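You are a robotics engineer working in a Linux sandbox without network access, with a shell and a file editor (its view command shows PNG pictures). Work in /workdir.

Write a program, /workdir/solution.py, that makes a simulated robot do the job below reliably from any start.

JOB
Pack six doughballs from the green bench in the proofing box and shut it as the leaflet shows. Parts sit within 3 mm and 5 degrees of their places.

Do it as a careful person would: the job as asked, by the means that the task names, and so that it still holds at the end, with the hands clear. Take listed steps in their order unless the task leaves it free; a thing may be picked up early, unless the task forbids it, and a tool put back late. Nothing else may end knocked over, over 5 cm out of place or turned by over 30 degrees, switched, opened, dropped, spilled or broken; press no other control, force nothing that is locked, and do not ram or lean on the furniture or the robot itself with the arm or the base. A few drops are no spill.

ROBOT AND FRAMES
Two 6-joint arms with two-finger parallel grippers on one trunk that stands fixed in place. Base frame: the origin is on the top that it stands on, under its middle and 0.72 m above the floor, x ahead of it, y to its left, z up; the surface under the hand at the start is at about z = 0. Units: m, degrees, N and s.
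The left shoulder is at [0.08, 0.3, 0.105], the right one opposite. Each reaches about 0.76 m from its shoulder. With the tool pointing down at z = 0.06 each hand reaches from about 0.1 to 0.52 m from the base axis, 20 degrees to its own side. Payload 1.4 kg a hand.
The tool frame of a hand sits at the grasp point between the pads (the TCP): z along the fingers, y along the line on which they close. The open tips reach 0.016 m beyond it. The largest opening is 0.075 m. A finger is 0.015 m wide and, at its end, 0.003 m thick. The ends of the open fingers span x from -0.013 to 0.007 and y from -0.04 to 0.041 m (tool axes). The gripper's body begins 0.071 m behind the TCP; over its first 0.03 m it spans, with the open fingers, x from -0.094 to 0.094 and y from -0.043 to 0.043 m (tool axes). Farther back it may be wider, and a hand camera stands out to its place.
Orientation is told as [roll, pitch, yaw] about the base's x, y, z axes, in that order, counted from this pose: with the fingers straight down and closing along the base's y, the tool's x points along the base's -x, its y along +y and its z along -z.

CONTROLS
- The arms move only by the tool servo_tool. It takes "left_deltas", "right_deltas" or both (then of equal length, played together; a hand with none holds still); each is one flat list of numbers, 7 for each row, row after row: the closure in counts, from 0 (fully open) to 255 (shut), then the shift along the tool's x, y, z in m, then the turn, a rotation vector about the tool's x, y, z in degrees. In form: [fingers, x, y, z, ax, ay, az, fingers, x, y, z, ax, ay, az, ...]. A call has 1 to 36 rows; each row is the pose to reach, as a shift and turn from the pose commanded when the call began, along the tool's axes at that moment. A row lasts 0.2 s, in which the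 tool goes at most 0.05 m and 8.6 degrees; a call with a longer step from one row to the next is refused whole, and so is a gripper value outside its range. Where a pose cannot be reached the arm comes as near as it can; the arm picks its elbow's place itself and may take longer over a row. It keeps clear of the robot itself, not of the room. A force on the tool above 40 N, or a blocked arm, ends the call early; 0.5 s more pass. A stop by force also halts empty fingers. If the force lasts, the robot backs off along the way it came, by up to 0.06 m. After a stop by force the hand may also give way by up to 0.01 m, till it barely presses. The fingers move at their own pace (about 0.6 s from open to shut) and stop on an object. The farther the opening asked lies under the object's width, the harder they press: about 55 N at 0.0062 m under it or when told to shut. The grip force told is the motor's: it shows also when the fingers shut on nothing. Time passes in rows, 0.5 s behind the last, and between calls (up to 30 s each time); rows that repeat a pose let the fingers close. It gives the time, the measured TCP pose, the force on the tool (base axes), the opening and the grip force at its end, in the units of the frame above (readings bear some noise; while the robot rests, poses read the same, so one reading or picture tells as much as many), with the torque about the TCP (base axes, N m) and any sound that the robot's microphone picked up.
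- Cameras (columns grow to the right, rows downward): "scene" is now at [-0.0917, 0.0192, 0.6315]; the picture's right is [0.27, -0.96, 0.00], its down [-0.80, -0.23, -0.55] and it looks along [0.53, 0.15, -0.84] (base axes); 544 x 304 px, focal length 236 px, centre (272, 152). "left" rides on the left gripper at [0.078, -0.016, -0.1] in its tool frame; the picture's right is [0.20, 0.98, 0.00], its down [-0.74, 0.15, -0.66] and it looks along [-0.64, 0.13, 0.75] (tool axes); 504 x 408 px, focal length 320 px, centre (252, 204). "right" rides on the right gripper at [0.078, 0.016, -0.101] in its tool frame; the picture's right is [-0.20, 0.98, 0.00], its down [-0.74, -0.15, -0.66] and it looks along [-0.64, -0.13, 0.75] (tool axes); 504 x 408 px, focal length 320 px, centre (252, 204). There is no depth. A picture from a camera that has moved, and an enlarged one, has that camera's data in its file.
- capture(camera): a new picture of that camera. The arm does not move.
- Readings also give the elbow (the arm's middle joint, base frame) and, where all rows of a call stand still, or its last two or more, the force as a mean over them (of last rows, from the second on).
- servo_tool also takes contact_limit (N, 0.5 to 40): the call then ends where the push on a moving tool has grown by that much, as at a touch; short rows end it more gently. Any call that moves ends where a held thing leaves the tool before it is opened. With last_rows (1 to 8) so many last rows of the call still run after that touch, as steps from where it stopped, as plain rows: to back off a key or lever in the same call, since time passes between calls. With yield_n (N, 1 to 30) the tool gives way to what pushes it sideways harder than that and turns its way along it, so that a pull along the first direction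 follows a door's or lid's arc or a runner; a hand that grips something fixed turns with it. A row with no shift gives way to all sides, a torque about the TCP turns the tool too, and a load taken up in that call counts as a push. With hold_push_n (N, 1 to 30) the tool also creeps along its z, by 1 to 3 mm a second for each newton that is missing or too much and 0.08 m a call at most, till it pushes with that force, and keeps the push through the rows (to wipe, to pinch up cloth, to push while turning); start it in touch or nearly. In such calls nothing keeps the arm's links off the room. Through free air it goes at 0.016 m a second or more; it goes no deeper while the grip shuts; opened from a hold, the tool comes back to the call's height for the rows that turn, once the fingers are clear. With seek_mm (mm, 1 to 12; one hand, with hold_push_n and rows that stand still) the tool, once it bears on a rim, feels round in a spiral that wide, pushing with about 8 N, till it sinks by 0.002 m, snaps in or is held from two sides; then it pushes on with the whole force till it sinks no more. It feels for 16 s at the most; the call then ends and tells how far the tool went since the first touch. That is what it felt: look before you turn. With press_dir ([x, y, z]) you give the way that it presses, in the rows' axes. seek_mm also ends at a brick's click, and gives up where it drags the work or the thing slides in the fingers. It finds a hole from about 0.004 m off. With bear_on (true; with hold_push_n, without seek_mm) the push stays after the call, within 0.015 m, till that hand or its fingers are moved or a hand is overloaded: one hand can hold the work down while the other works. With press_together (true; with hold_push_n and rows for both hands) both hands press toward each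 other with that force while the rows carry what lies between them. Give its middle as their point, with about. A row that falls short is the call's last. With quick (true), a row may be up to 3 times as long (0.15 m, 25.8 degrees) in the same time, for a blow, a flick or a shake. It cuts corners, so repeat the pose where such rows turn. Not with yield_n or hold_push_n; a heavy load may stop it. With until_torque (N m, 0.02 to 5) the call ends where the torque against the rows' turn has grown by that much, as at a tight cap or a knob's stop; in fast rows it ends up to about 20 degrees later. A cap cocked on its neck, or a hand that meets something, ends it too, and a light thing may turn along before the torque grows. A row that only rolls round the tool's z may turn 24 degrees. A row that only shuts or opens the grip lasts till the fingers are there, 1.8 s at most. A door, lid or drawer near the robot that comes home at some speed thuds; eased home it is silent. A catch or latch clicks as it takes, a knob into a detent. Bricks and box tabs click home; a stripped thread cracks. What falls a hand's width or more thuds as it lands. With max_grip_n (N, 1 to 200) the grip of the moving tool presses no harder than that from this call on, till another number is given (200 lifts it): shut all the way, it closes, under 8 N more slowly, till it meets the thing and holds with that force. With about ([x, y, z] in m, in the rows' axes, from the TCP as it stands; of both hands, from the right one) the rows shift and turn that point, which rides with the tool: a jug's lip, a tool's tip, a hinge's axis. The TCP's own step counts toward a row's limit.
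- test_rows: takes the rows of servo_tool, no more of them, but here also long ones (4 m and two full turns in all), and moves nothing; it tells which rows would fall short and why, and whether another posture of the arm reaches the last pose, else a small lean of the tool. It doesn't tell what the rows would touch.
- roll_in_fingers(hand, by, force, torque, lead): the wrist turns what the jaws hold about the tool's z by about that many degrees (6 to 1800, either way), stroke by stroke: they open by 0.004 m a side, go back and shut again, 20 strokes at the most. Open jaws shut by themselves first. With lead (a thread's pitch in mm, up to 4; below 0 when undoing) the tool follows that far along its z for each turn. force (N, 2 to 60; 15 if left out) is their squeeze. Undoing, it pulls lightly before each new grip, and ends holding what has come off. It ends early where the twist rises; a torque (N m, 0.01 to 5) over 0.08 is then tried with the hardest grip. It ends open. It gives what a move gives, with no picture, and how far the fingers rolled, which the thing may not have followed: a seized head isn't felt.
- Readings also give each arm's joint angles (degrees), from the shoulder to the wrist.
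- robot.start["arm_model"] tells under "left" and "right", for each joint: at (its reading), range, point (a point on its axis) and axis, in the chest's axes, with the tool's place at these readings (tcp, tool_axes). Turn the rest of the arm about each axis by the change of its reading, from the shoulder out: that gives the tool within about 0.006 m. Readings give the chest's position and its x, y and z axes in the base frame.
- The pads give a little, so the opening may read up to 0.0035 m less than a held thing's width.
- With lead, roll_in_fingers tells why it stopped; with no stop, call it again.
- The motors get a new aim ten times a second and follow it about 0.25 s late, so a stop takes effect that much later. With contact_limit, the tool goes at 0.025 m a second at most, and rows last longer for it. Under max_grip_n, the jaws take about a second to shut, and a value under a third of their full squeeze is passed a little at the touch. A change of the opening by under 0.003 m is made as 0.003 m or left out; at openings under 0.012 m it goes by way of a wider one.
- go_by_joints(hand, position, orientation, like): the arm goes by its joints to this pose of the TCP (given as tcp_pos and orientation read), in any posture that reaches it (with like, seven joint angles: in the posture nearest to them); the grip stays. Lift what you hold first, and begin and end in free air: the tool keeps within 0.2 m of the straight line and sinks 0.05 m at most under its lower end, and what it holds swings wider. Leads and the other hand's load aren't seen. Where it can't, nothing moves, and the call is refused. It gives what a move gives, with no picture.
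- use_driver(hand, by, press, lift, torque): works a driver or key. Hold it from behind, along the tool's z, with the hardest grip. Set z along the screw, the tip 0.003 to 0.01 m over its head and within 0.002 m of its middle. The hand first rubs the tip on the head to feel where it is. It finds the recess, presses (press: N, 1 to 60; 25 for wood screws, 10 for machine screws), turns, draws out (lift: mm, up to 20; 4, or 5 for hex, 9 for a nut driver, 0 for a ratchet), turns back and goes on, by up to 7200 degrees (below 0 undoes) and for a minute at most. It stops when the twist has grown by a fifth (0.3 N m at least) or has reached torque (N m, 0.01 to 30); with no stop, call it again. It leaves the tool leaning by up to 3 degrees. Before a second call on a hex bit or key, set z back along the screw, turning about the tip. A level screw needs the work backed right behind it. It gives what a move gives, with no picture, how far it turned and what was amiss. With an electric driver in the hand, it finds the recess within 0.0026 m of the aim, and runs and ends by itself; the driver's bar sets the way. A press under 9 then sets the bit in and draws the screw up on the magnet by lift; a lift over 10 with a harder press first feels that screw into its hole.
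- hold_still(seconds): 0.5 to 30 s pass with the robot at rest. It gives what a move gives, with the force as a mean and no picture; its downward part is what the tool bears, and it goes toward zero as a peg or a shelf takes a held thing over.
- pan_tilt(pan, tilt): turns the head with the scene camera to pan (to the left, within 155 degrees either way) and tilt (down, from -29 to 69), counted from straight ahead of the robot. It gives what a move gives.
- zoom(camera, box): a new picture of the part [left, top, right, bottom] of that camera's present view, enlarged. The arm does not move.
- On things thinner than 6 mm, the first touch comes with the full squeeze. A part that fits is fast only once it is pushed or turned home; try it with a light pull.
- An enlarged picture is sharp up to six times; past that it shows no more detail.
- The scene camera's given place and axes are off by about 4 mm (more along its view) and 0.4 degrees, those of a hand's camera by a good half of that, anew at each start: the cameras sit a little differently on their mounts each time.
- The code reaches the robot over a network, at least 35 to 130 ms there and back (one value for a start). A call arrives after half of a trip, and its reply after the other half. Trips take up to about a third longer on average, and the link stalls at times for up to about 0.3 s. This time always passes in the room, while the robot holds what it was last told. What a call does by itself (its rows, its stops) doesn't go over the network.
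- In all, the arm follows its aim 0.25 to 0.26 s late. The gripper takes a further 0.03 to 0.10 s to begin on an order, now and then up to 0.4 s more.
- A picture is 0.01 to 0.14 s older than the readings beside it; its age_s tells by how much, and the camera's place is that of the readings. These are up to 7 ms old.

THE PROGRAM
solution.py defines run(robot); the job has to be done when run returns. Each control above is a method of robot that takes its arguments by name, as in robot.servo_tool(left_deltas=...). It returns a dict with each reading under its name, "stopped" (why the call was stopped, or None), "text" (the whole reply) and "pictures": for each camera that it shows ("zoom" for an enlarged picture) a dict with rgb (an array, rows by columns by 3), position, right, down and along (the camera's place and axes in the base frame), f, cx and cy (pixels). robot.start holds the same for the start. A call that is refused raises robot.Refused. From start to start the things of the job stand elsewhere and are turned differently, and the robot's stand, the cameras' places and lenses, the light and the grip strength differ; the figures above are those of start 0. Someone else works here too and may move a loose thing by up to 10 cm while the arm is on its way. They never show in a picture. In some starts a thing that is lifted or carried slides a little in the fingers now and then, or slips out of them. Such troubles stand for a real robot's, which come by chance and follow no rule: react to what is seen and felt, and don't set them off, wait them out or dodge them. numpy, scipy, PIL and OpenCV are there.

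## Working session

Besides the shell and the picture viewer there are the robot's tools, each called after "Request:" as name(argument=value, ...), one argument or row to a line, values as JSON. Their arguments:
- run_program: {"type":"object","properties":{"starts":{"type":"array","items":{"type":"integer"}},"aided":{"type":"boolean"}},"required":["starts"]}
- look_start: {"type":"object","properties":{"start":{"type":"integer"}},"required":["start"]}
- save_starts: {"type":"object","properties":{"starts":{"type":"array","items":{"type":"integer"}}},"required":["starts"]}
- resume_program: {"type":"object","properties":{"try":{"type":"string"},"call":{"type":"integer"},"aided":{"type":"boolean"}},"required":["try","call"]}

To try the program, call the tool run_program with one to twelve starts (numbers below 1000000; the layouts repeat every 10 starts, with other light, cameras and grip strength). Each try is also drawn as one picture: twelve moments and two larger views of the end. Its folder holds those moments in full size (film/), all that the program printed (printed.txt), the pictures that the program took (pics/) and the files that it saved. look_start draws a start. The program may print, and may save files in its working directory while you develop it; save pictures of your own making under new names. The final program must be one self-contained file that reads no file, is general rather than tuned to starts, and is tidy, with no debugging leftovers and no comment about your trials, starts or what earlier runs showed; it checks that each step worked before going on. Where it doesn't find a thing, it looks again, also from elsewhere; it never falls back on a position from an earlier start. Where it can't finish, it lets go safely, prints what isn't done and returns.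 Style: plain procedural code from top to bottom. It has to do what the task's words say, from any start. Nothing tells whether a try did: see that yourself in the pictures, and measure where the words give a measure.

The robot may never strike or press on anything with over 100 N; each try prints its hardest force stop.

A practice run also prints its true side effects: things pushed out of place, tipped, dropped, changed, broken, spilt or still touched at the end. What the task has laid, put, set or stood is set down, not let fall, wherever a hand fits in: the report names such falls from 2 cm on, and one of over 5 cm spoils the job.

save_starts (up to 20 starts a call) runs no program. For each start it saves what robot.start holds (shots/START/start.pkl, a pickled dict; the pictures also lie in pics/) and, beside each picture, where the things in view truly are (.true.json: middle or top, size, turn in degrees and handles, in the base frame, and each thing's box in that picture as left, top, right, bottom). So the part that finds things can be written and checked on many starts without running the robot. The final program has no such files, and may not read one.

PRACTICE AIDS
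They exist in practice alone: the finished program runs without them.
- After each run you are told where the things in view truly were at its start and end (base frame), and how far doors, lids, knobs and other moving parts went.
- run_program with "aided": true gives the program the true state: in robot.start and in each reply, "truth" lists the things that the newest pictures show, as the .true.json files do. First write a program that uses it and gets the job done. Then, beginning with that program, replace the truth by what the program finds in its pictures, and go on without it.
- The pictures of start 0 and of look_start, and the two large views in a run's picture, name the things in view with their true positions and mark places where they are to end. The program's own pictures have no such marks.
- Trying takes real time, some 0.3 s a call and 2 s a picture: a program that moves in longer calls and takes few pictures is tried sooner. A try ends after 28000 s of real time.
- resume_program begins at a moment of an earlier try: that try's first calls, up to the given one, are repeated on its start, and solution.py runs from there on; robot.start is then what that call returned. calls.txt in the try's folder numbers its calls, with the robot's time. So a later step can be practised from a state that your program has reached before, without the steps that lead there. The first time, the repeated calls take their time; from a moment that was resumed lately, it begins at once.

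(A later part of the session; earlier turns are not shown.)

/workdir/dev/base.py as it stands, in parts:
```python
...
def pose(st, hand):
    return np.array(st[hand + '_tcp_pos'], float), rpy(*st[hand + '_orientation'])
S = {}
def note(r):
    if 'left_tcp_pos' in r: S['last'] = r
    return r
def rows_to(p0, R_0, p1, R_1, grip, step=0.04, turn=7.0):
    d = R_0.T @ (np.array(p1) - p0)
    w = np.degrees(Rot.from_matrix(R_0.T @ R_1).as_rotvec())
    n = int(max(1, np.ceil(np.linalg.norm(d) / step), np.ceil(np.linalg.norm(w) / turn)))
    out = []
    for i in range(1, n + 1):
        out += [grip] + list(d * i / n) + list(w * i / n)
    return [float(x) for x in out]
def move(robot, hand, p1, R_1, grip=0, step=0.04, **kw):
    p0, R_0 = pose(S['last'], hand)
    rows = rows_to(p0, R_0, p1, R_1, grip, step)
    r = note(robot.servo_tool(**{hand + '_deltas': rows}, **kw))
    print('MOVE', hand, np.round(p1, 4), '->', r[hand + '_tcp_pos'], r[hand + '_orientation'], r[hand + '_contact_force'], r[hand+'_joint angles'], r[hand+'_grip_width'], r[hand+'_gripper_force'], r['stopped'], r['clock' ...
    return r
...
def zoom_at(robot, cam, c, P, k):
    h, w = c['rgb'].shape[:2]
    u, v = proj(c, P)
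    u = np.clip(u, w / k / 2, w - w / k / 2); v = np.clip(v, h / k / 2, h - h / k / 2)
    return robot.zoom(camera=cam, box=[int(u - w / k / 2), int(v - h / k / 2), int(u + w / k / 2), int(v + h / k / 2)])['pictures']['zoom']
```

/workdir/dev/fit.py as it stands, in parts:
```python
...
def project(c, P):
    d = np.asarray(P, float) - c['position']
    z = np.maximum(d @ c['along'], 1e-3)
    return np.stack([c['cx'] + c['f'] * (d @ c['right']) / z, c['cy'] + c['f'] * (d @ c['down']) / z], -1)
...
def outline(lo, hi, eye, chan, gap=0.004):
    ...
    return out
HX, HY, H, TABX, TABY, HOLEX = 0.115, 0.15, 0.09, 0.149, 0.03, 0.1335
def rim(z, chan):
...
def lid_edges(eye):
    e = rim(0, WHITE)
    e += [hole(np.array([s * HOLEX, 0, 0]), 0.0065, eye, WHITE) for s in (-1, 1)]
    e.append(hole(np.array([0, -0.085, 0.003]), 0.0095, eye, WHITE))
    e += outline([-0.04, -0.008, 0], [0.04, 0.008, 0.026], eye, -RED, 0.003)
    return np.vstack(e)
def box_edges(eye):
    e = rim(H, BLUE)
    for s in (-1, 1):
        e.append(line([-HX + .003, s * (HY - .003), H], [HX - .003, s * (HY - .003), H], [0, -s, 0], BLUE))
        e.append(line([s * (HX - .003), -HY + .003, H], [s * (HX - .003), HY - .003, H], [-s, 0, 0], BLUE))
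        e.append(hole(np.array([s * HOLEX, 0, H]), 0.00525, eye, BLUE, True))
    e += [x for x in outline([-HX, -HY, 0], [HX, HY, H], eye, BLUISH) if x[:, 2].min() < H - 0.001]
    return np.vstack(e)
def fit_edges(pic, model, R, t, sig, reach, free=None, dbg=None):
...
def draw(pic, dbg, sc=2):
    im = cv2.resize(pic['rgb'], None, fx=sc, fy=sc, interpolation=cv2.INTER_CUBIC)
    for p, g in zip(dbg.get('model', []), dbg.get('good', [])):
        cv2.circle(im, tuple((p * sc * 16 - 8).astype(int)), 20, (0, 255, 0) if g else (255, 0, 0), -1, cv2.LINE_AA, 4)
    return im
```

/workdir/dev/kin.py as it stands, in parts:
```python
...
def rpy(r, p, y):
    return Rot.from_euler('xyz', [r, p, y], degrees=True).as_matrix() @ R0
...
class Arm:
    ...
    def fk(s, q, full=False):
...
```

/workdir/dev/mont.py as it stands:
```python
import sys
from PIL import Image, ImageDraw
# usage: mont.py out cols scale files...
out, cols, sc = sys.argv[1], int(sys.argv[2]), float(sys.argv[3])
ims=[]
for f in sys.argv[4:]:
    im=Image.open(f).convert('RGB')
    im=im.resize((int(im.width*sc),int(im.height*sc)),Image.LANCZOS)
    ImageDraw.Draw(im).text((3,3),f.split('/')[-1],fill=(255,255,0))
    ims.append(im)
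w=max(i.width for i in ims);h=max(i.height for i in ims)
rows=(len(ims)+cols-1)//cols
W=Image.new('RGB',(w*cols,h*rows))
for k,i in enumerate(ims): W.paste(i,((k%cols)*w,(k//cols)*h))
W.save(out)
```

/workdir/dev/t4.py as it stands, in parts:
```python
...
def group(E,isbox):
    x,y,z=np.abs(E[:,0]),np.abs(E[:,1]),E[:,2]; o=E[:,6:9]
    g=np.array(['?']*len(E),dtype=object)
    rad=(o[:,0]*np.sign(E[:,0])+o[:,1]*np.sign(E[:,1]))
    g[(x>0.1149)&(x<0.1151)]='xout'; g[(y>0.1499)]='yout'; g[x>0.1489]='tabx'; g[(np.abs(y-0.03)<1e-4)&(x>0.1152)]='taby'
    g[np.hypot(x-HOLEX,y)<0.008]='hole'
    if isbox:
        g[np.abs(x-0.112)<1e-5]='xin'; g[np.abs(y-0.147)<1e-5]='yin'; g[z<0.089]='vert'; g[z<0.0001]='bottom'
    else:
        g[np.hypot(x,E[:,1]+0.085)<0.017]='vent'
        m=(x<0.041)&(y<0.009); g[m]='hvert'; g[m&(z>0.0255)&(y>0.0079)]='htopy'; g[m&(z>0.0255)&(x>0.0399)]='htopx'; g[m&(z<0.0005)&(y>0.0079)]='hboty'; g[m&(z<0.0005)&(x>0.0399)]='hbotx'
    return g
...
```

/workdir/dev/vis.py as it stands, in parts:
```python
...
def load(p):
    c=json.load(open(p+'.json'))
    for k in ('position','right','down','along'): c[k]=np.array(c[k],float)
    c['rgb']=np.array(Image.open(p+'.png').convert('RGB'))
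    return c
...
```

```bash
cd /workdir; cat > dev/t5.py <<'EOF'
import sys; sys.path.insert(0,'dev')
from fit import *
from kin import *
from scipy.optimize import least_squares
np.set_printoptions(precision=2,suppress=True,linewidth=200)
V=pickle.load(open('dev/V.pkl','rb'))
def camR(c): 
    u,_,v=np.linalg.svd(np.array([c['right'],c['down'],c['along']]).T); return u@v
for run in ('005_start0','005_start1','005_start7'):
  for hand in ('left','right'):
    W=[v for v in V if v['run']==run and v['hand']==hand and v['fr']>0.65 and v['n']>140]
    arm=Arm(W[0]['start'],hand)
    for v in W:
        v['q']=np.array(v['st'][hand+'_joint angles'])[J]
        v['pr']=np.array(v['st'][hand+'_tcp_pos']); v['Rr']=rpy(*v['st'][hand+'_orientation'])
        p,R,P,A=arm.fk(v['q'],True)
        v['Jm']=np.vstack([np.cross(A,p-P).T,A.T])
        # rough gravity torques
        ms=[(1.4,(P[1]+P[2])/2,1),(0.9,(P[2]+P[3])/2,2),(0.45,P[4],3),(0.4,P[5],4),(0.7,p-0.12*R[:,2],5)]
        v['tau']=np.array([sum(m*np.cross(c-P[j],[0,0,-9.81])@A[j] for m,c,l in ms if l>=j) for j in range(6)])
        dR=v['Rt']@v['R'].T; v['meas']=np.r_[dR@(v['pr']-v['t'])+v['tt']-v['pr'],Rot.from_matrix(dR).as_rotvec()]
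    def res(x,pri=True):
        out=[]
        for v in W:
            d=v['Jm']@np.radians(x[:6]+x[6:12]*v['tau'])
            pc=v['pic']['position']-v['pr']; w=v['Rr']@np.radians(x[15:18])
            d=d+np.r_[v['Rr']@x[12:15]/1000-np.cross(w,pc),w]
            wz=np.radians([0,0,x[20]]); d=d+np.r_[np.r_[x[18:20],x[21]]/1000+np.cross(wz,v['pr']-v['tt']),wz]
            out.append((d-v['meas'])*np.r_[[1000/0.7]*3,[57.3/0.2]*3])
        if not pri: return np.array(out)*np.r_[[0.7]*3,[0.2]*3]
        return np.r_[np.concatenate(out),x/np.r_[[3]*6,[.5]*6,[2]*3,[.25]*3,.4,.4,.3,.5]]
    s=least_squares(res,np.zeros(22),loss='soft_l1');x=s.x
    print(run,hand,len(W),'off',x[:6],'k',x[6:12],'cam',x[12:18],'obj',x[18:]);r=res(x,False);print('   rms',np.sqrt((r**2).mean(0)),'meas rms',np.sqrt((np.array([v['meas'] for v in W])**2).mean(0))*np.r_[[1000]*3,[57.3]*3], 'fk err',np.abs([arm.fk(v['q'])[0]-v['pr'] for v in W]).max(0)*1000)
    if run=='005_start0' and hand=='left': print(r)
EOF
python3 dev/t5.py
```

```text
005_start0 left 13 off [ 0.18 -1.09  0.48 -3.74  0.64  0.25] k [-0.    0.06  0.06  0.37 -0.07  0.  ] cam [ 0.41 -0.45 -5.44 -0.23 -0.11  0.01] obj [-12.74   0.33  -0.27  -0.01]
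   rms [1.58 0.79 0.95 0.25 0.17 0.15] meas rms [4.63 5.12 5.46 1.3  3.67 0.2 ] fk err [0.54 0.45 0.54]
[[-0.78  1.27 -0.48 -0.09 -0.26 -0.24]
 [ 0.3  -0.26  0.53 -0.    0.04  0.  ]
 [-0.04  0.28 -0.8   0.14 -0.03  0.08]
 [ 0.25  0.41  0.42 -0.04  0.04  0.2 ]
 [ 0.43  0.84  0.27  0.05  0.23 -0.04]
 [ 1.74 -0.52 -2.41 -0.68  0.24 -0.25]
 [-0.82 -0.51  0.6   0.24 -0.02  0.12]
 [-0.01  0.14  0.39  0.21  0.02  0.28]
 [ 0.1  -1.28  1.33 -0.02  0.34 -0.13]
 [-0.2  -0.57  0.08 -0.    0.06  0.09]
 [ 3.17  0.54 -1.45 -0.3  -0.18 -0.06]
 [ 4.15 -0.38 -0.22 -0.31  0.15  0.1 ]
 [-0.66 -1.6  -0.06  0.15  0.06 -0.09]]
005_start0 right 6 off [ 0.45 -1.47 -0.7  -0.71  1.81  2.44] k [ 0.    0.14  0.28  0.18 -0.08  0.  ] cam [-3.41  0.61 -1.14  0.11  0.13 -0.01] obj [ 0.03 -0.04  0.17  0.05]
   rms [0.63 1.11 0.33 0.32 0.24 0.19] meas rms [3.82 1.41 1.66 1.34 1.09 2.  ] fk err [0.46 0.38 0.31]
005_start1 left 14 off [ 0.71  1.09 -2.67  1.88  2.23  0.21] k [ 0.   -0.05  0.45  0.04 -0.26  0.01] cam [-0.39  1.76  0.04  0.06  0.04 -0.05] obj [ 5.75 -0.1  -0.26  0.27]
   rms [1.12 1.13 0.75 0.26 0.22 0.26] meas rms [3.16 7.14 2.87 2.86 1.31 0.59] fk err [0.31 0.49 0.63]
005_start1 right 6 off [ 0.02 -2.71  1.53 -1.53 -1.81 -1.43] k [-0.    0.14 -0.01  0.55 -0.03  0.01] cam [-2.05  0.3   1.83 -0.06  0.08 -0.03] obj [-0.17 -0.08  0.05 -0.05]
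   rms [1.13 1.4  0.61 0.31 0.25 0.13] meas rms [2.   4.38 1.54 2.14 1.02 1.76] fk err [0.39 0.41 0.31]
005_start7 left 11 off [-0.    0.73 -1.53  1.37  0.6  -1.81] k [-0.    0.01  0.15  0.16 -0.06  0.01] cam [-1.49  1.08 -0.36 -0.15 -0.   -0.01] obj [ 0.77 -0.06 -0.5   0.19]
   rms [1.53 1.39 0.93 0.25 0.3  0.33] meas rms [2.32 5.77 1.85 1.6  1.08 2.2 ] fk err [0.65 0.56 0.34]
005_start7 right 6 off [-0.36 -1.48  0.27 -0.47 -0.65  2.08] k [ 0.    0.1   0.07  0.36  0.09 -0.01] cam [-2.63 -0.6   0.19  0.16  0.07  0.02] obj [-0.02 -0.04  0.11  0.01]
   rms [0.76 0.56 0.49 0.16 0.34 0.25] meas rms [1.8  1.06 1.57 1.   0.58 2.28] fk err [0.46 0.32 0.17]
```

```bash
cd /workdir; sed -i "s/^    print('MOVE'.*/    print('MOVE', hand, np.round(p1, 4), '->', r[hand + '_tcp_pos'], r[hand + '_orientation'], r[hand + '_contact_force'], r[hand+'_grip_width'], r[hand+'_gripper_force'], r['stopped'], r['clock'], [(k, v) for k, v in r.items() if k not in robot.start and 'allow' not in k], file=open('log.txt', 'a'))/" dev/base.py
cat dev/base.py > solution.py; cat >> solution.py <<'EOF'
LOG = []
def snap(robot, hand, tag, box=None):
    r = robot.capture(camera=hand) if box is None else robot.zoom(camera=hand, box=box)
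    pic = r['pictures'][hand if box is None else 'zoom']
    LOG.append(dict(tag=tag, hand=hand, pic=pic, st={k: v for k, v in S['last'].items() if k not in ('pictures', 'text')}, truth=r.get('truth')))
    return pic
def grip(robot, hand, g, n=4, **kw):
    r = note(robot.servo_tool(**{hand + '_deltas': [g, 0, 0, 0, 0, 0, 0] * n}, **kw))
    print('GRIP', g, r[hand+'_grip_width'], r[hand+'_gripper_force'], r[hand + '_contact_force'], r['clock'], file=open('log.txt', 'a'))
def run(robot):
    st = note(robot.start)
    T = {t['name']: t for t in st['truth'] if 'centre' in t}
    b = np.array(T['proofing box']['centre']); l = np.array(T['proofing box lid']['centre'])
    move(robot, 'right', l + [-0.06, 0.05, 0.05], rpy(0, 20, 0))
    for g in (0, 100, 180, 255):
        grip(robot, 'right', g); snap(robot, 'right', 'fingers'); snap(robot, 'right', 'tips', [147, 100, 357, 270])
    grip(robot, 'right', 0)
    yaw = T['proofing box lid']['yaw'] + 90
    move(robot, 'right', l + [0, -0.004, 0.06], rpy(0, -25, yaw))
    move(robot, 'right', l + [0, -0.004, 0.012], rpy(0, -25, yaw), step=0.01)
    snap(robot, 'right', 'atlid')
    grip(robot, 'right', 255)
    snap(robot, 'right', 'gripped')
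    move(robot, 'right', l + [0, -0.004, 0.06], rpy(0, -25, yaw), 255, step=0.01)
    r = note(robot.hold_still(seconds=1)); print(r['right_contact_force'], r['right_moment'], file=open('log.txt', 'a'))
    move(robot, 'right', [0.36, -0.18, 0.22], rpy(0, -30, yaw), 255, step=0.02)
    snap(robot, 'right', 'lifted')
    move(robot, 'left', [0.3, 0.22, 0.15], rpy(0, -20, -50))
    move(robot, 'left', [0.33, 0.13, 0.2], rpy(0, -40, -70))
    move(robot, 'right', [0.36, -0.18, 0.22], rpy(25, -30, yaw), 255, step=0.02)
    c = snap(robot, 'left', 'under')
    zoom_at(robot, 'left', c, [0.36, -0.05, 0.26], 3)
    c = snap(robot, 'scene', 'under')
    move(robot, 'right', [0.36, -0.2, 0.25], rpy(60, -30, yaw), 255, step=0.02)
    c = snap(robot, 'left', 'under')
    c = snap(robot, 'scene', 'under')
    z = zoom_at(robot, 'scene', c, [0.36, -0.18, 0.25], 2)
    pickle.dump(dict(log=LOG, start={k: v for k, v in st.items()}), open('log.pkl', 'wb'))
EOF
```

```text
(no output)
```

Request:
run_program(
  starts=[1],
  aided=true,
)

```text
start 1: the program ran to its end; ended at 29 s after 33 calls; force stops 0; side effects: pf lid is still touched; picture: runs/006_start1/film.png
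truly, at the start (base frame, m): proofing box top [0.4, 0.17, 0.004], turned -90.0 degrees; doughball middle [0.307, 0.51, 0.027]; doughball middle [0.209, 0.512, 0.028]; doughball middle [0.307, 0.624, 0.028]; doughball middle [0.307, 0.398, 0.028]; doughball middle [0.209, 0.624, 0.028]; proofing box middle [0.4, 0.17, 0.045], turned -90.0 degrees; proofing box lid middle [0.405, -0.155, 0.019], turned -88.0 degrees; vent bung middle [0.161, 0.056, 0.029], turned 178.0 degrees; locking peg middle [0.165, 0.186, 0.027], turned 178.0 degrees; locking peg middle [0.163, 0.121, 0.027], turned 178.0 degrees; proofing leaflet middle [0.564, 0.54, 0.133], turned -90.0 degrees; red towel middle [0.299, -0.548, 0.022], its own corners [[0.256, -0.653, 0.026], [0.387, -0.613, 0.003], [0.309, -0.586, 0.06], [0.2, -0.44, 0.003]], 19% lying open; peg block middle [0.163, 0.121, 0.013], turned 178.0 degrees; filler stopper middle [0.475, -0.535, -0.158], turned 180.0 degrees; basil pot middle [0.575, -0.54, -0.122], turned -90.0 degrees
truly, at the end (base frame, m): doughball middle [0.209, 0.399, 0.028]; proofing box top [0.4, 0.17, 0.004], turned -90.0 degrees; doughball middle [0.307, 0.51, 0.027]; doughball middle [0.209, 0.512, 0.028]; doughball middle [0.307, 0.624, 0.028]; doughball middle [0.307, 0.398, 0.028]; proofing box middle [0.4, 0.17, 0.045], turned -90.0 degrees; proofing box lid middle [0.362, -0.191, 0.244], turned -44.0 degrees; vent bung middle [0.161, 0.056, 0.029], turned 178.0 degrees; locking peg middle [0.165, 0.186, 0.027], turned 178.0 degrees; locking peg middle [0.163, 0.121, 0.027], turned 178.0 degrees; peg block middle [0.163, 0.121, 0.013], turned 178.0 degrees; red towel middle [0.299, -0.548, 0.022], its own corners [[0.256, -0.653, 0.026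], [0.387, -0.613, 0.003], [0.309, -0.586, 0.06], [0.2, -0.44, 0.003]], 19% lying open
```

```bash
cd /workdir/runs/006_start1; cut -c1-220 log.txt; cd pics; ls *.png | tr '\n' ' '; python3 ../../../dev/mont.py /workdir/pics/a.png 3 1.0 $(ls *.png | tail -9)
```

```text
MOVE right [ 0.345 -0.105  0.069] -> [0.3529, -0.1386, 0.079] [0.2, 16.0, 0.4] [-2.9, -1.0, 0.6] 0.0749 0.0 None 1.8 [('right hand out of reach, approached as far as the arm can', 'row 6 (row 6: joint 4 at its end (1 is 
GRIP 0 0.0749 0.1 [-1.0, -0.1, 0.3] 3.2
GRIP 100 0.0461 0.0 [-2.1, -1.4, -0.8] 5.0
GRIP 180 0.0221 0.0 [1.0, -0.2, 0.6] 6.7
GRIP 255 0.0 39.6 [1.1, 0.4, 0.2] 8.5
GRIP 0 0.0742 0.1 [0.7, 0.9, 0.2] 10.4
MOVE right [ 0.405 -0.159  0.079] -> [0.403, -0.1583, 0.0774] [0.6, -24.4, 1.5] [2.5, 1.5, 0.3] 0.0742 0.0 None 12.2 []
MOVE right [ 0.405 -0.159  0.031] -> [0.4051, -0.1603, 0.0322] [-0.2, -25.3, 2.0] [0.6, 0.1, 0.5] 0.0742 0.1 None 13.8 []
GRIP 255 0.0179 52.4 [-2.5, -0.7, -0.1] 15.7
MOVE right [ 0.405 -0.159  0.079] -> [0.4021, -0.1607, 0.074] [-0.6, -24.1, 2.5] [-1.3, 0.1, -5.0] 0.0179 52.2 None 17.4 []
[0.4, 1.0, -4.3] [0.0, -0.01, -0.04]
MOVE right [ 0.36 -0.18  0.22] -> [0.3563, -0.1785, 0.2195] [0.2, -29.5, 2.3] [0.6, 0.7, -4.4] 0.0179 51.6 None 21.1 []
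MOVE left [0.3  0.22 0.15] -> [0.2991, 0.2209, 0.1503] [0.0, -19.5, -49.5] [1.9, -0.1, 1.3] 0.0749 0.2 None 23.5 []
MOVE left [0.33 0.13 0.2 ] -> [0.3283, 0.1303, 0.1981] [-0.1, -40.1, -70.1] [-2.1, 0.6, -1.6] 0.0749 0.1 None 25.1 []
MOVE right [ 0.36 -0.18  0.22] -> [0.3591, -0.1855, 0.219] [24.1, -29.9, 1.7] [0.7, -0.1, -2.1] 0.0179 52.1 None 26.5 []
MOVE right [ 0.36 -0.2   0.25] -> [0.3657, -0.2004, 0.2469] [58.2, -31.2, 2.8] [-2.8, 2.0, -5.8] 0.0179 52.4 None 28.5 []
000_left.png 000_right.png 000_scene.png 003_right.png 004_zoom.png 006_right.png 008_zoom.png 010_right.png 011_zoom.png 013_right.png 014_zoom.png 019_right.png 022_right.png 027_right.png 032_left.png 033_zoom.png 034_scene.png 036_left.png 037_scene.png 038_zoom.png 
```

View /workdir/pics/a.png

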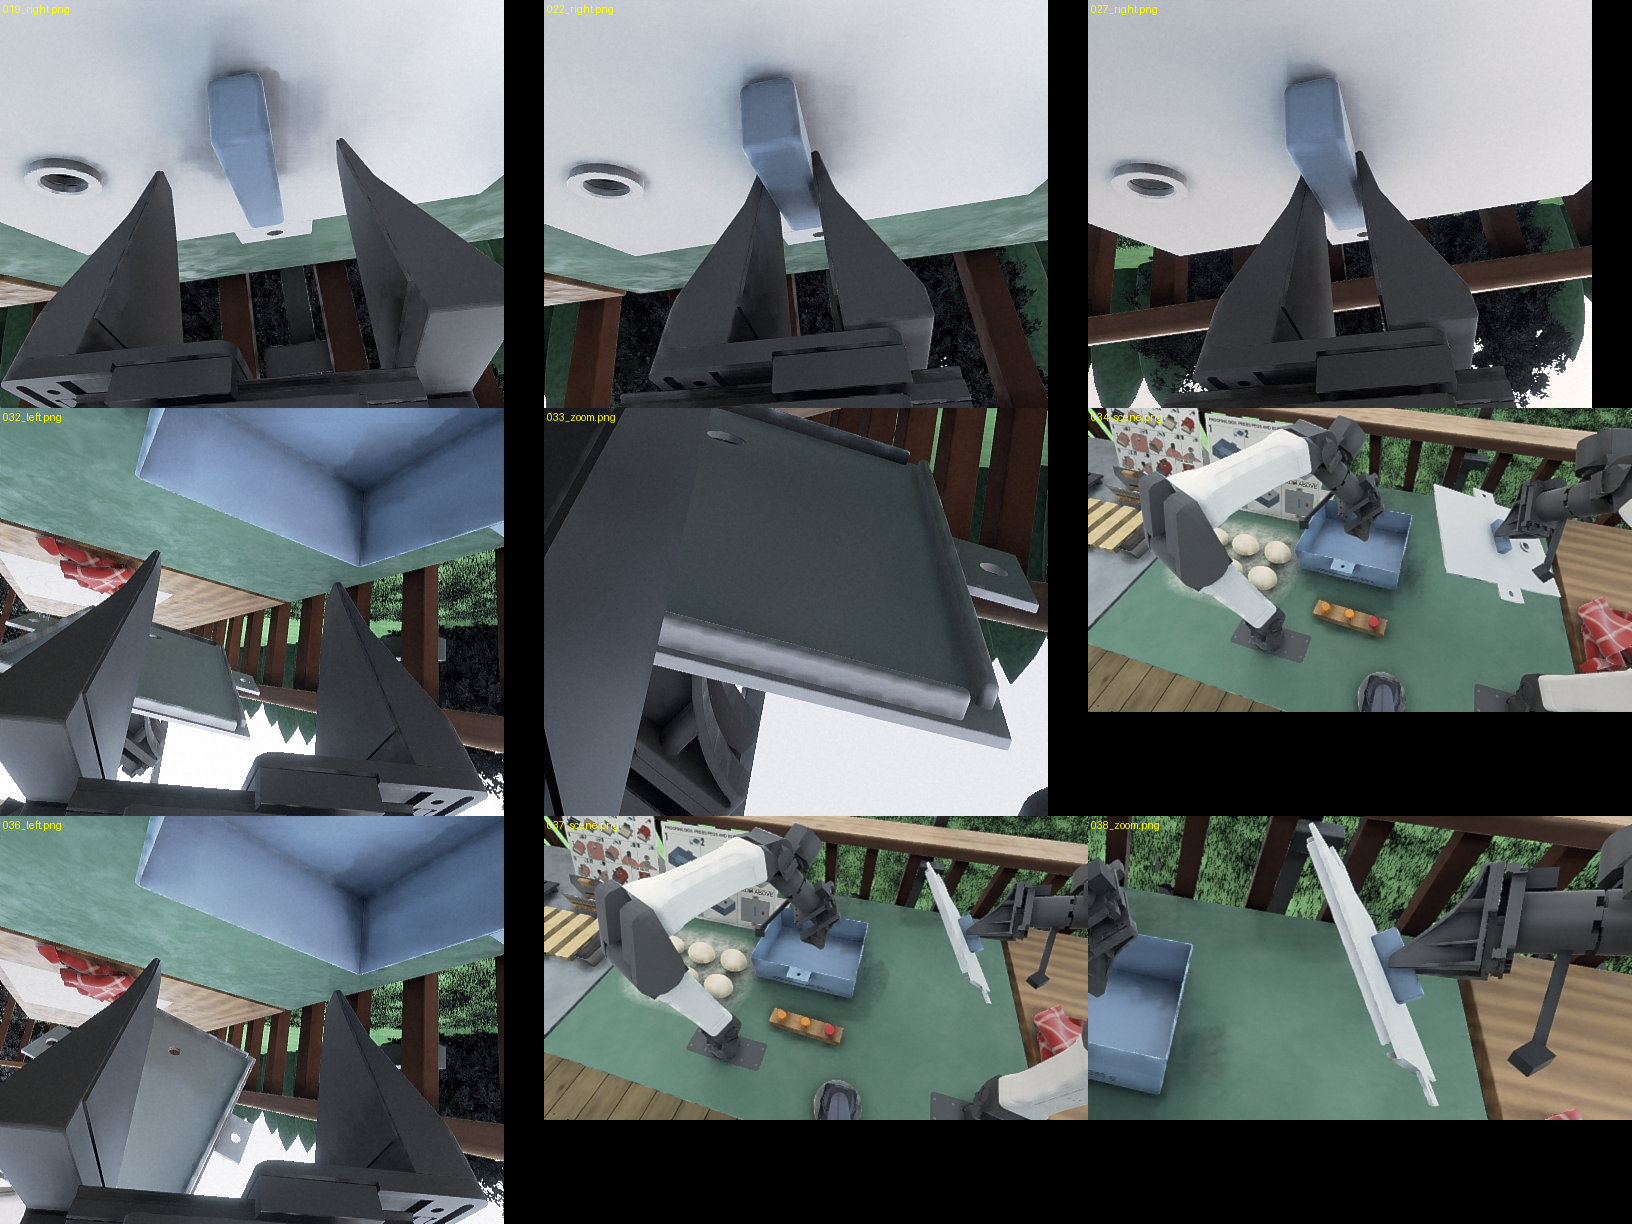

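```bash
cd /workdir/runs/006_start1/pics; python3 ../../../dev/mont.py /workdir/pics/a.png 3 1.0 003_right.png 006_right.png 013_right.png 004_zoom.png 008_zoom.png 014_zoom.png; cat 004_zoom.json
```

```text
{"position": [0.3059, -0.1226, 0.1967], "right": [0.1893, 0.9805, -0.0541], "down": [0.8916, -0.1485, 0.4279], "along": [0.4115, -0.1293, -0.9022], "f": 768.0, "cx": 252.0, "cy": 249.6, "age_s": 0.028}
```

View /workdir/pics/a.png

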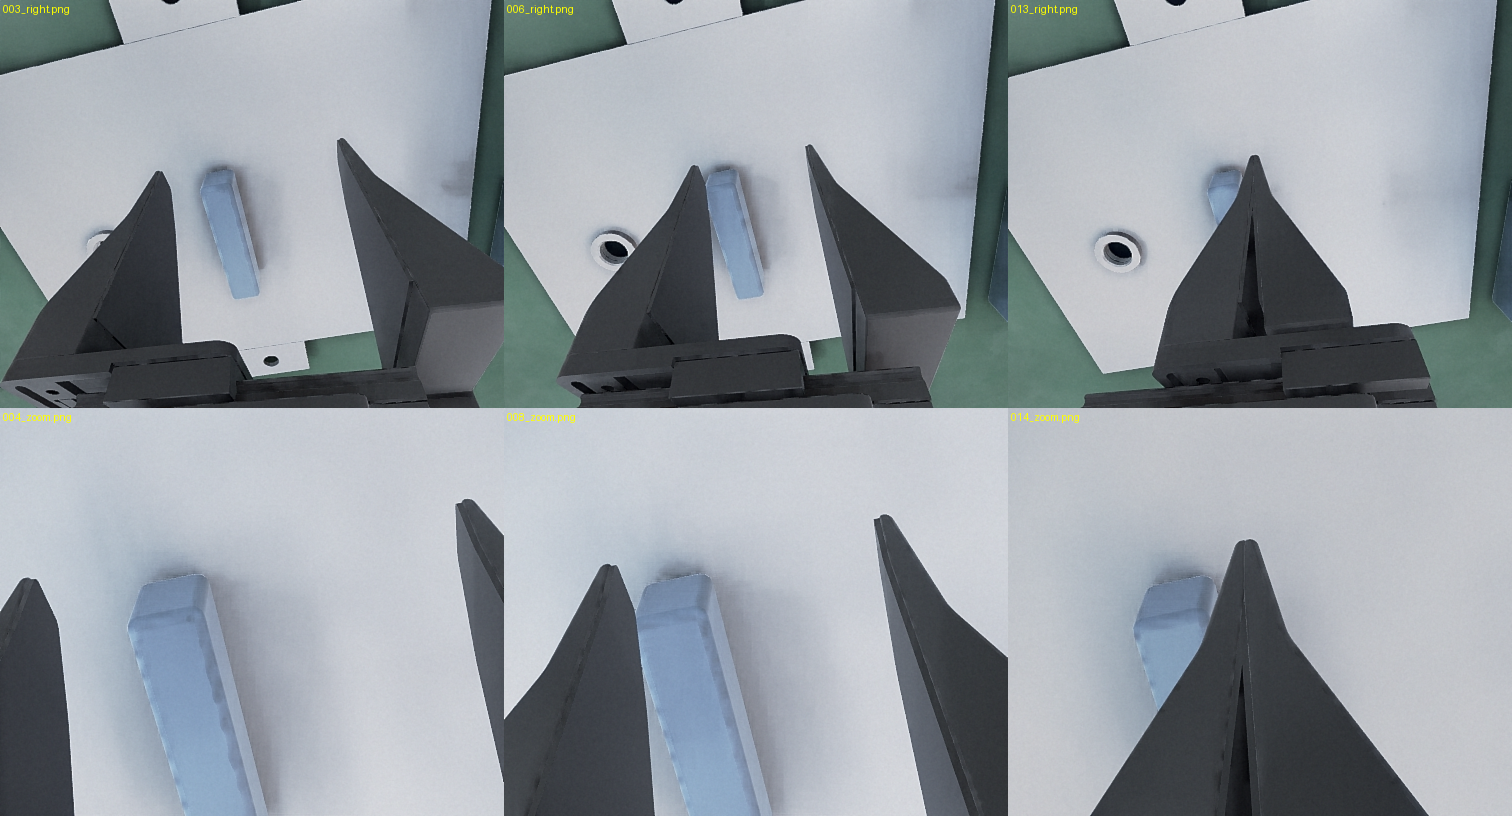

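```bash
cd /workdir; cat > dev/t6.py <<'EOF'
import sys; sys.path.insert(0,'dev')
from fit import *
from kin import rpy
import pickle
from scipy.optimize import least_squares
np.set_printoptions(precision=4,suppress=True,linewidth=200)
D=pickle.load(open('runs/006_start1/log.pkl','rb'))['log']
def intool(c,st,h):
    p=np.array(st[h+'_tcp_pos']);R=rpy(*st[h+'_orientation'])
    return dict(c,position=R.T@(c['position']-p),right=R.T@c['right'],down=R.T@c['down'],along=R.T@c['along'])
full=[intool(D[i]['pic'],D[i]['st'],'right') for i in (0,2,6)]; zm=[intool(D[i]['pic'],D[i]['st'],'right') for i in (1,3,7)]
print([ (c['position'],c['right'],c['down']) for c in full])
W=[0.0749,0.0461,0]
def tri(name,s,cams,obs):
    def r(x): return np.concatenate([project(cams[i],x+[0,s*W[i]/2,0])-uv for i,uv in obs.items()])
    o=least_squares(r,np.zeros(3));print(name,o.x,o.fun)
tri('A tip',-1,zm,{0:(30,170),1:(106,156),2:(234,133)})
tri('B tip',1,zm,{0:(467,91),1:(380,107),2:(243,131)})
tri('A in knee',-1,zm,{0:(58,216),1:(132,204)})
tri('A out knee',-1,zm,{1:(41,262),2:(199,234)})
tri('B out knee',1,zm,{1:(446,198),2:(281,230)})
tri('A base out',-1,full,{0:(48,303),1:(91,296),2:(169,287)})
tri('A foot',-1,full,{0:(1,382),1:(54,380),2:(145,374)})
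tri('A inner base',-1,full,{0:(183,342),1:(214,338)})
tri('A rail end',-1,full,{0:(235,343),1:(298,336),2:(404,325)})
tri('B base out',1,full,{1:(455,306),2:(341,300)})
tri('B base in',1,full,{0:(430,308),1:(364,314)})
tri('B inner far',1,full,{0:(382,367),1:(341,368)})
# tips over starts
for h in ('left','right'):
    ims=[];o=[]
    for s in range(20):
        st=pickle.load(open(f'shots/{s}/start.pkl','rb'));c=intool(st['pictures'][h],st,h)
        o.append(np.r_[c['position'],c['along'],c['right']])
        ims.append(np.hstack([c['rgb'][120:200,130:190],c['rgb'][120:200,315:375]]))
    print(h,np.mean(o,0),np.std(o,0))
    globals()[h]=np.vstack([np.hstack(ims[i:i+7]) for i in (0,7)])
from PIL import Image
Image.fromarray(np.vstack([left,right])).resize((1680,640),Image.LANCZOS).save('pics/a.png')
EOF
python3 dev/t6.py
```

```text
[(array([ 0.0775,  0.0168, -0.1002]), array([-0.2035,  0.9792,  0.0014]), array([-0.7381, -0.1524, -0.6573])), (array([ 0.0774,  0.0168, -0.1004]), array([-0.2033,  0.9791,  0.0002]), array([-0.7381, -0.1532, -0.6571])), (array([ 0.0774,  0.0166, -0.1003]), array([-0.2029,  0.9792,  0.0002]), array([-0.7387, -0.1531, -0.6564]))]
A tip [ 0.0076 -0.0011  0.0128] [-0.0137 -0.0228 -0.0636 -0.442   0.0751  0.4537]
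B tip [0.0087 0.0009 0.0113] [ 0.9132  0.6893 -1.4641 -0.7059  0.5475  0.0062]
A in knee [-0.0022  0.0008  0.011 ] [ 0.1214  0.6646 -0.1203 -0.6558]
A out knee [ 0.0123 -0.0043 -0.0192] [-0.2673 -1.6727  0.2589  1.6235]
B out knee [ 0.0098  0.0066 -0.0173] [ 0.3751  2.3366 -0.3851 -2.403 ]
A base out [ 0.0084 -0.0212 -0.0488] [-0.7559 -0.4828  1.1195  0.3228 -0.3653  0.1442]
A foot [ 0.0072 -0.0229 -0.0704] [ 0.2167  2.7889  0.0145 -0.605  -0.2192 -2.0242]
A inner base [-0.0527 -0.0042 -0.0334] [-0.0273 -0.2304  0.0272  0.2273]
A rail end [ 0.0068  0.0356 -0.0654] [ 0.492  -0.3276 -0.8473 -0.4147  0.3513  0.7014]
B base out [ 0.0119  0.0229 -0.063 ] [-1.0068 -9.1219  1.0496  9.5217]
B base in [ 0.0056  0.0053 -0.0612] [ 0.0152  0.1767 -0.0158 -0.1817]
B inner far [-0.0494  0.0007 -0.0516] [-0.049  -0.7817  0.0509  0.7954]
left [ 0.0779 -0.0156 -0.1004 -0.6428  0.133   0.7544  0.2028  0.9792  0.0001] [0.0011 0.0013 0.0001 0.0007 0.001  0.0006 0.001  0.0002 0.0011]
right [ 0.0781  0.016  -0.1    -0.6429 -0.1332  0.7543 -0.203   0.9792 -0.0001] [0.0005 0.0005 0.0001 0.0009 0.0009 0.0007 0.0009 0.0002 0.0011]
```

View /workdir/pics/a.png

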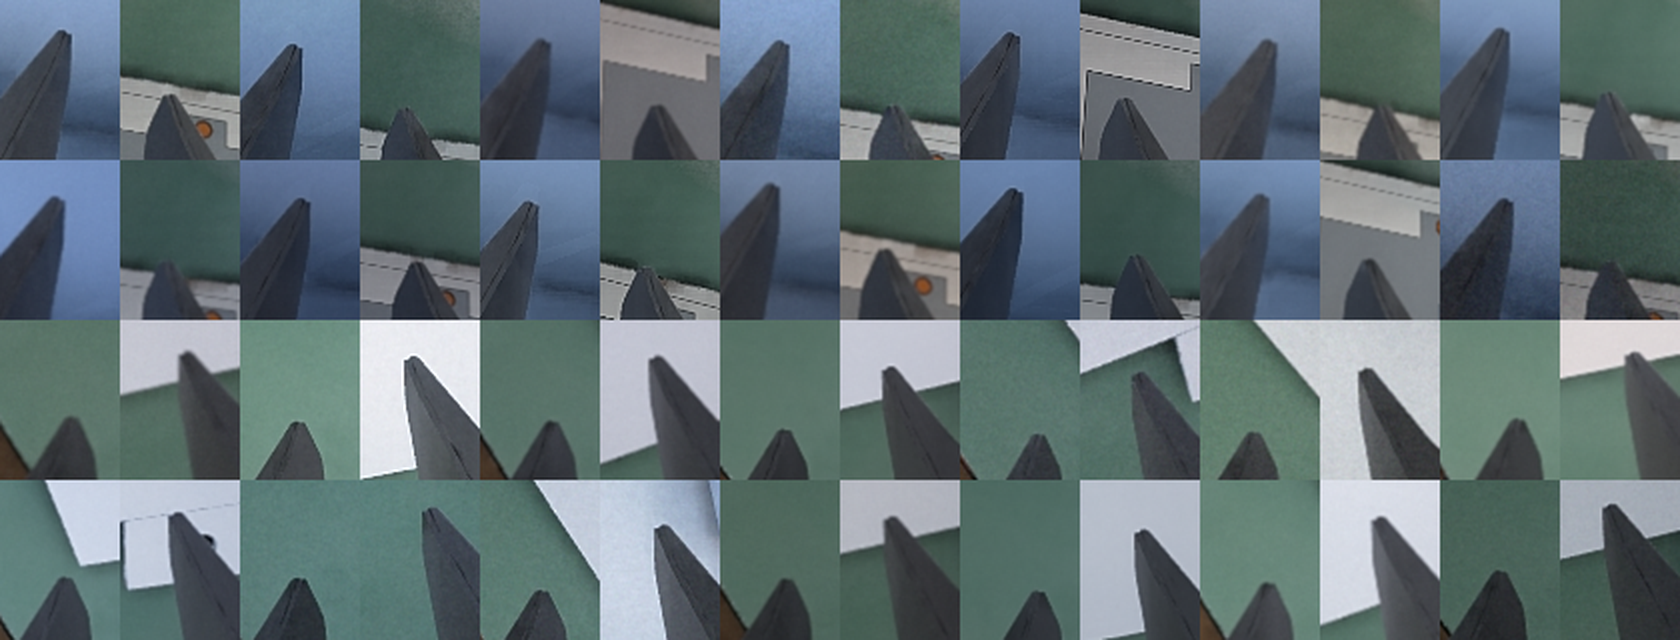

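```bash
cd /workdir; cat > dev/t7.py <<'EOF'
import sys; sys.path.insert(0,'dev')
from fit import *
from kin import rpy
import pickle
from PIL import Image
from scipy.optimize import least_squares
np.set_printoptions(precision=4,suppress=True,linewidth=200)
def intool(c,st,h):
    p=np.array(st[h+'_tcp_pos']);R=rpy(*st[h+'_orientation'])
    return dict(c,position=R.T@(c['position']-p),right=R.T@c['right'],down=R.T@c['down'],along=R.T@c['along'])
V=[]
for s in range(20):
    st=pickle.load(open(f'shots/{s}/start.pkl','rb'))
    for h in ('left','right'): V.append(dict(pic=intool(st['pictures'][h],st,h),w=st[h+'_grip_width'],h=h))
# chain: outer base, outer knee, tip outer, tip inner, inner knee, inner far
X0=np.array([[0.008,0.020,-0.046],[0.007,0.0055,-0.015],[0.005,0.002,0.016],[0.005,0.0,0.016],[-0.005,0.0,0.0145],[-0.03,0.0,-0.012]])
def edges(X,w):
    e=[]
    for s in (-1,1):
        P=X*[1,s,1]+[0,s*w/2,0]
        for i,(n,o) in enumerate([(8,[0,s,0]),(12,[0,s,0]),(6,[0,0,1]),(4,[0,-s,0]),(14,[0,-s,0])]):
            u=np.linspace(0.15,0.85,n)[:,None]; d=P[i+1]-P[i]
            e.append(np.hstack([P[i]+u*d,np.tile(np.r_[d/np.linalg.norm(d),o,0,-1,0],(n,1))]))
    return np.vstack(e)
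X=X0.copy()
for it in range(5):
    for v in V:
        v['dbg']={}
        R,t,fr,n,C=fit_edges(v['pic'],lambda eye:edges(X,v['w']),np.eye(3),np.zeros(3),[.002]*3+[1e-5]*3,(12,8,5,4) if it<3 else (10,6,4,3,2),None,v['dbg'])
        v['t']=t;v['fr']=fr
    def r(x):
        Xn=x[:18].reshape(6,3);T=x[18:].reshape(-1,3)
        o=[((project(v['pic'],edges(Xn,v['w'])[:,:3]+T[i])-v['dbg']['uv'])*v['dbg']['n']).sum(1)*v['dbg']['wt'] for i,v in enumerate(V)]
        return np.r_[np.concatenate(o),T.ravel()/0.002,T.mean(0)/0.00001,((Xn-X0)/np.array([[.01,.01,.01]]*3+[[.01,.0003,.01]]*3)).ravel()]
    o=least_squares(r,np.r_[X.ravel(),np.concatenate([v['t'] for v in V])],loss='cauchy',f_scale=1.0 if it<3 else .5,max_nfev=12,x_scale=0.001)
    X=o.x[:18].reshape(6,3);print(X,np.mean([v['fr'] for v in V]),np.min([v['fr'] for v in V]))
T=o.x[18:].reshape(-1,3);print(T[::2].mean(0),T[1::2].mean(0),T[::2].std(0),T[1::2].std(0))
Pc=np.array([v['pic']['position'] for v in V]);print((Pc-T)[::2].std(0),(Pc-T)[1::2].std(0))
ims=[draw(v['pic'],v['dbg'],2)[240:660,140:880] for v in V[:4]]
Image.fromarray(np.vstack([np.hstack(ims[i:i+2]) for i in (0,2)])).save('pics/a.png')
EOF
time python3 dev/t7.py | tail -14
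```

```text
[[ 0.0066  0.0215 -0.0451]
 [ 0.0068  0.0071 -0.0113]
 [ 0.0066  0.0025  0.0158]
 [ 0.0058  0.      0.0159]
 [-0.0054 -0.0003  0.015 ]
 [-0.0293  0.0005 -0.0119]] 0.9355113636363637 0.45454545454545453
[[ 0.0059  0.0212 -0.0444]
 [ 0.006   0.0072 -0.0112]
 [ 0.0059  0.0025  0.0159]
 [ 0.005   0.      0.016 ]
 [-0.0061 -0.0002  0.0151]
 [-0.0295  0.0005 -0.0111]] 0.9363636363636363 0.48863636363636365
[ 0.0003  0.0001 -0.0003] [-0.0003  0.     -0.0002] [0.0018 0.0022 0.0015] [0.0024 0.0017 0.0025]
[0.0013 0.0013 0.0015] [0.0025 0.0015 0.0025]
real	1m18.077s
user	1m25.804s
sys	0m0.308s
```

View /workdir/pics/a.png

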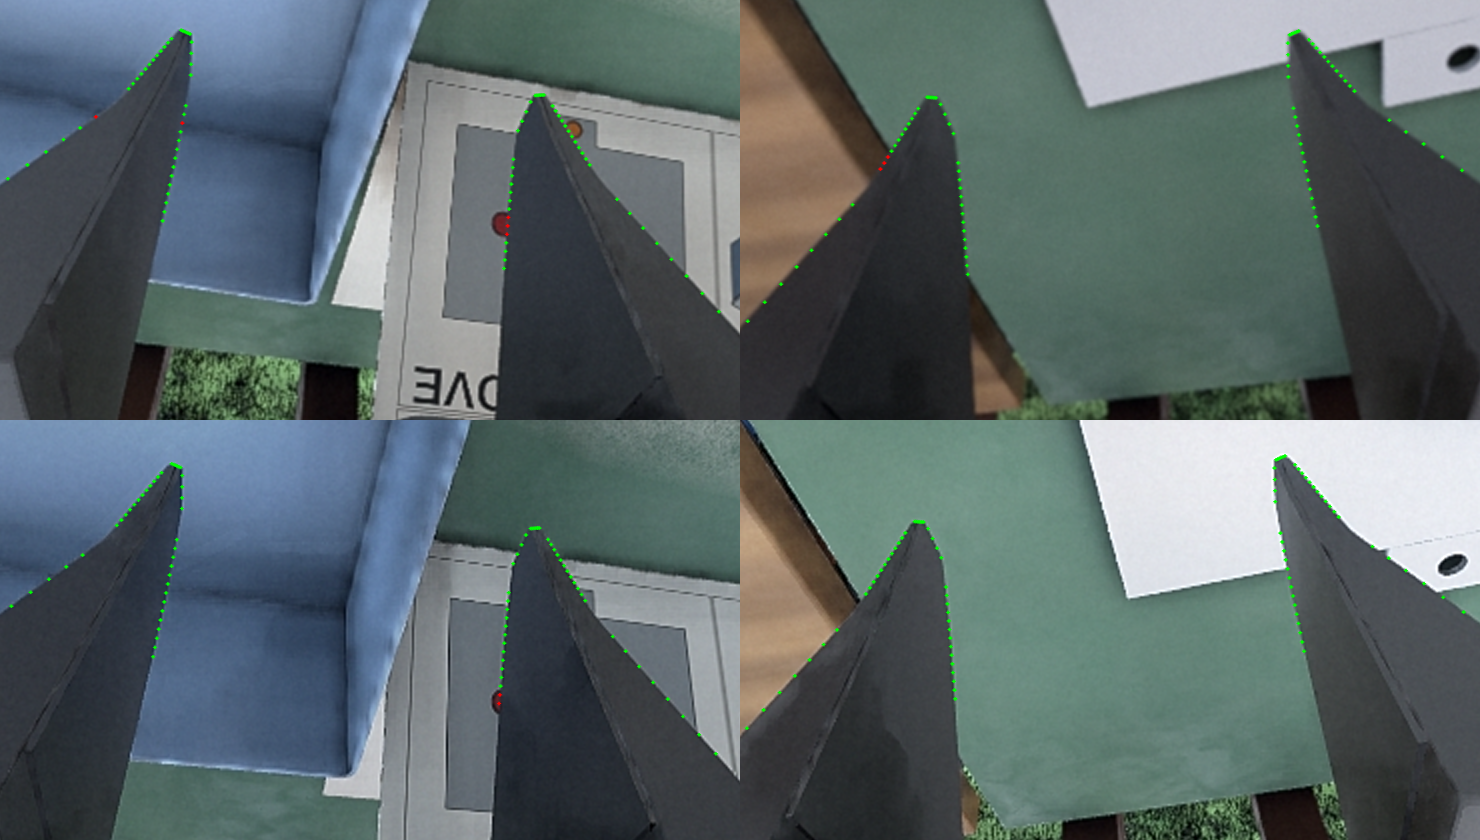

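```bash
cd /workdir; python3 - <<'EOF'
import re
s=open('dev/fit.py').read()
s=s.replace("0.03, 0.1335","0.03, 0.133").replace("0.0065, eye, WHITE","0.006, eye, WHITE").replace("[0, -0.085, 0.003]), 0.0095","[0, -0.085, 0.004]), 0.009")
s=s.replace("outline([-0.04, -0.008, 0], [0.04, 0.008, 0.026]","outline([-0.0395, -0.0085, 0], [0.0395, 0.0085, 0.0248]")
s=s.replace("e += [x for x in outline([-HX, -HY, 0], [HX, HY, H], eye, BLUISH) if x[:, 2].min() < H - 0.001]","e += [x for x in outline([-HX, -HY, 0.0013], [HX, HY, H], eye, BLUISH) if x[:, 2].max() < 0.002]")
open('dev/fit.py','w').write(s)
s=open('dev/t4.py').read().replace("g[z<0.0001]='bottom'","g[z<0.002]='bottom'").replace("z>0.0255","z>0.0245").replace("x>0.0399","x>0.0394").replace("0.012]","0.013]")
open('dev/t4.py','w').write(s)
s=open('dev/t5.py').read().replace("[2]*3,[.25]*3,.4,.4,.3,.5]","[2]*3,[.25]*3,10,10,.3,10]")
open('dev/t5.py','w').write(s)
EOF
python3 dev/t4.py; python3 dev/t5.py
```

```text
True bottom [0.13 0.73] 1856 0.84
True hole [ 0.04 -0.14] 1432 0.91
True tabx [-0.  0.] 1330 0.96
True taby [ 0.04 -0.17] 1648 0.94
True xin [-0.04 -0.2 ] 3610 0.71
True xout [-0.35  0.1 ] 2688 0.75
True yin [-0.02  0.01] 1825 0.59
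True yout [-0.05 -0.22] 1781 0.58
holex, venty [-0.03 -0.  ]
False hbotx [2.57 1.01] 89 0.37
False hboty [-1.66 -6.3 ] 416 0.39
False hole [ 0.11 -0.05] 272 0.94
False htopx [-0.63  0.38] 90 0.99
False htopy [-0.01 -0.27] 520 0.50
False hvert [-0.58  0.  ] 286 0.71
False tabx [0.2 0. ] 633 0.97
False taby [ 0.25 -0.23] 700 0.99
False vent [-0.07  0.62] 192 0.89
False xout [ 0.39 -0.24] 1075 0.92
False yout [0.   0.13] 1270 1.00
holex, venty [ 0.04 -0.15]
005_start0 left 14 off [ 0.83 -0.14 -0.75 -4.46  0.74  0.59] k [-0.   -0.01  0.33  0.29 -0.01  0.01] cam [-0.41 -0.78 -3.41 -0.19 -0.16  0.02] obj [-15.     5.27  -0.01   4.42]
   rms [0.39 0.56 0.69 0.19 0.15 0.13] meas rms [3.84 4.92 5.41 1.25 3.73 0.2 ] fk err [0.54 0.54 0.54]
[[-0.07  0.54 -0.1   0.07 -0.11  0.  ]
 [ 0.2  -0.11  0.01  0.01 -0.08 -0.02]
 [ 0.07  0.2  -0.92  0.14  0.05  0.08]
 [-0.09  0.36  0.13 -0.08  0.02  0.09]
 [-0.38  0.72 -0.36  0.07  0.1  -0.07]
 [ 0.48 -0.36 -1.96 -0.55  0.08 -0.26]
 [-1.07 -1.48  0.39  0.14 -0.28  0.08]
 [ 0.51  0.66 -0.19 -0.06  0.24  0.14]
 [ 0.02 -0.02  0.28  0.06 -0.31  0.2 ]
 [-0.36 -0.62  0.97 -0.1   0.03 -0.21]
 [ 0.07  0.1  -0.17 -0.02  0.03  0.04]
 [ 0.16  0.03  0.54 -0.16  0.04 -0.06]
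 [ 0.33 -0.15  0.55 -0.19  0.19  0.02]
 [-0.17 -0.48 -0.22  0.2   0.12 -0.14]]
005_start0 right 6 off [ 0.69 -1.08  0.12 -1.41  1.78  2.45] k [-0.    0.1   0.21  0.12 -0.03  0.  ] cam [-2.75 -0.2  -0.16  0.13  0.08  0.01] obj [-0.34 -1.14  0.01  4.62]
   rms [0.29 1.26 0.28 0.27 0.11 0.19] meas rms [3.24 1.62 2.35 1.37 1.16 1.97] fk err [0.46 0.38 0.31]
005_start1 left 14 off [ 0.78 -0.88  1.39  0.59  2.27  0.03] k [ 0.    0.04  0.17  0.44 -0.08  0.01] cam [ 0.48  1.21 -0.57  0.08  0.06 -0.04] obj [12.15 -1.88 -0.01  4.33]
   rms [0.63 1.11 0.69 0.29 0.15 0.35] meas rms [3.94 7.41 3.11 2.84 1.32 0.67] fk err [0.31 0.49 0.63]
005_start1 right 6 off [ 0.14 -0.42 -0.83 -1.52 -1.82 -1.35] k [-0.    0.02  0.17  0.23 -0.09  0.  ] cam [-3.04  0.91  0.51 -0.04  0.05 -0.04] obj [-6.89 -3.73  0.01  0.67]
   rms [0.3  0.68 0.53 0.24 0.09 0.15] meas rms [1.46 4.32 2.18 2.1  1.15 1.78] fk err [0.39 0.41 0.31]
005_start7 left 11 off [ 0.52 -0.65  2.03 -0.65  0.61 -1.76] k [0.   0.05 0.05 0.55 0.   0.01] cam [-0.19  0.42 -0.43 -0.15 -0.07 -0.  ] obj [ 7.07  1.87 -0.03  8.01]
   rms [1.62 1.43 0.65 0.33 0.33 0.43] meas rms [2.9  5.9  1.51 1.57 1.11 2.27] fk err [0.65 0.56 0.34]
005_start7 right 6 off [-0.07 -1.21  0.42 -1.66 -0.57  2.27] k [ 0.    0.1   0.23  0.13  0.08 -0.01] cam [-1.74 -0.86 -1.51  0.17  0.02  0.03] obj [-0.36 -1.06 -0.01  4.68]
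   rms [0.34 0.58 0.37 0.08 0.18 0.29] meas rms [1.64 1.06 2.44 0.96 0.58 2.32] fk err [0.46 0.32 0.17]
```

```bash
cd /workdir; cat dev/base.py > solution.py; cat >> solution.py <<'EOF'
LOG = []
def run(robot):
    st = note(robot.start)
    p, R = pose(st, 'left')
    def go(p1, R1, step=0.04, hold=0):
        nonlocal p, R
        rows = rows_to(p, R, p1, R1, 0, step)
        r = note(robot.servo_tool(left_deltas=rows + rows[-7:] * hold))
        p, R = np.array(p1, float), R1
        LOG.append(dict(p=p, R=R, st={k: v for k, v in r.items() if k != 'pictures'}))
    for base, o in (([0.53, 0.16, 0.15], (0, -30, -15)), ([0.28, 0.16, 0.15], (0, -20, -20))):
        go([0.4, 0.2, 0.16], rpy(0, -25, -15))
        go(base, rpy(*o))
        for ax in range(3):
            for s in (1, -1, -1, 1):
                for k in range(4):
                    go(p + 0.001 * s * np.eye(3)[ax], R)
        go(p + [0, 0, 0.02], R); go(p, R, hold=5); go(p - [0, 0, 0.01], R, 0.002); go(p - [0, 0, 0.01], R, 0.002);go(p - [0, 0, 0.01], R, 0.002)
    pickle.dump(dict(log=LOG, start={k: v for k, v in st.items()}), open('log.pkl', 'wb'))
EOF
```

```text
(no output)
```

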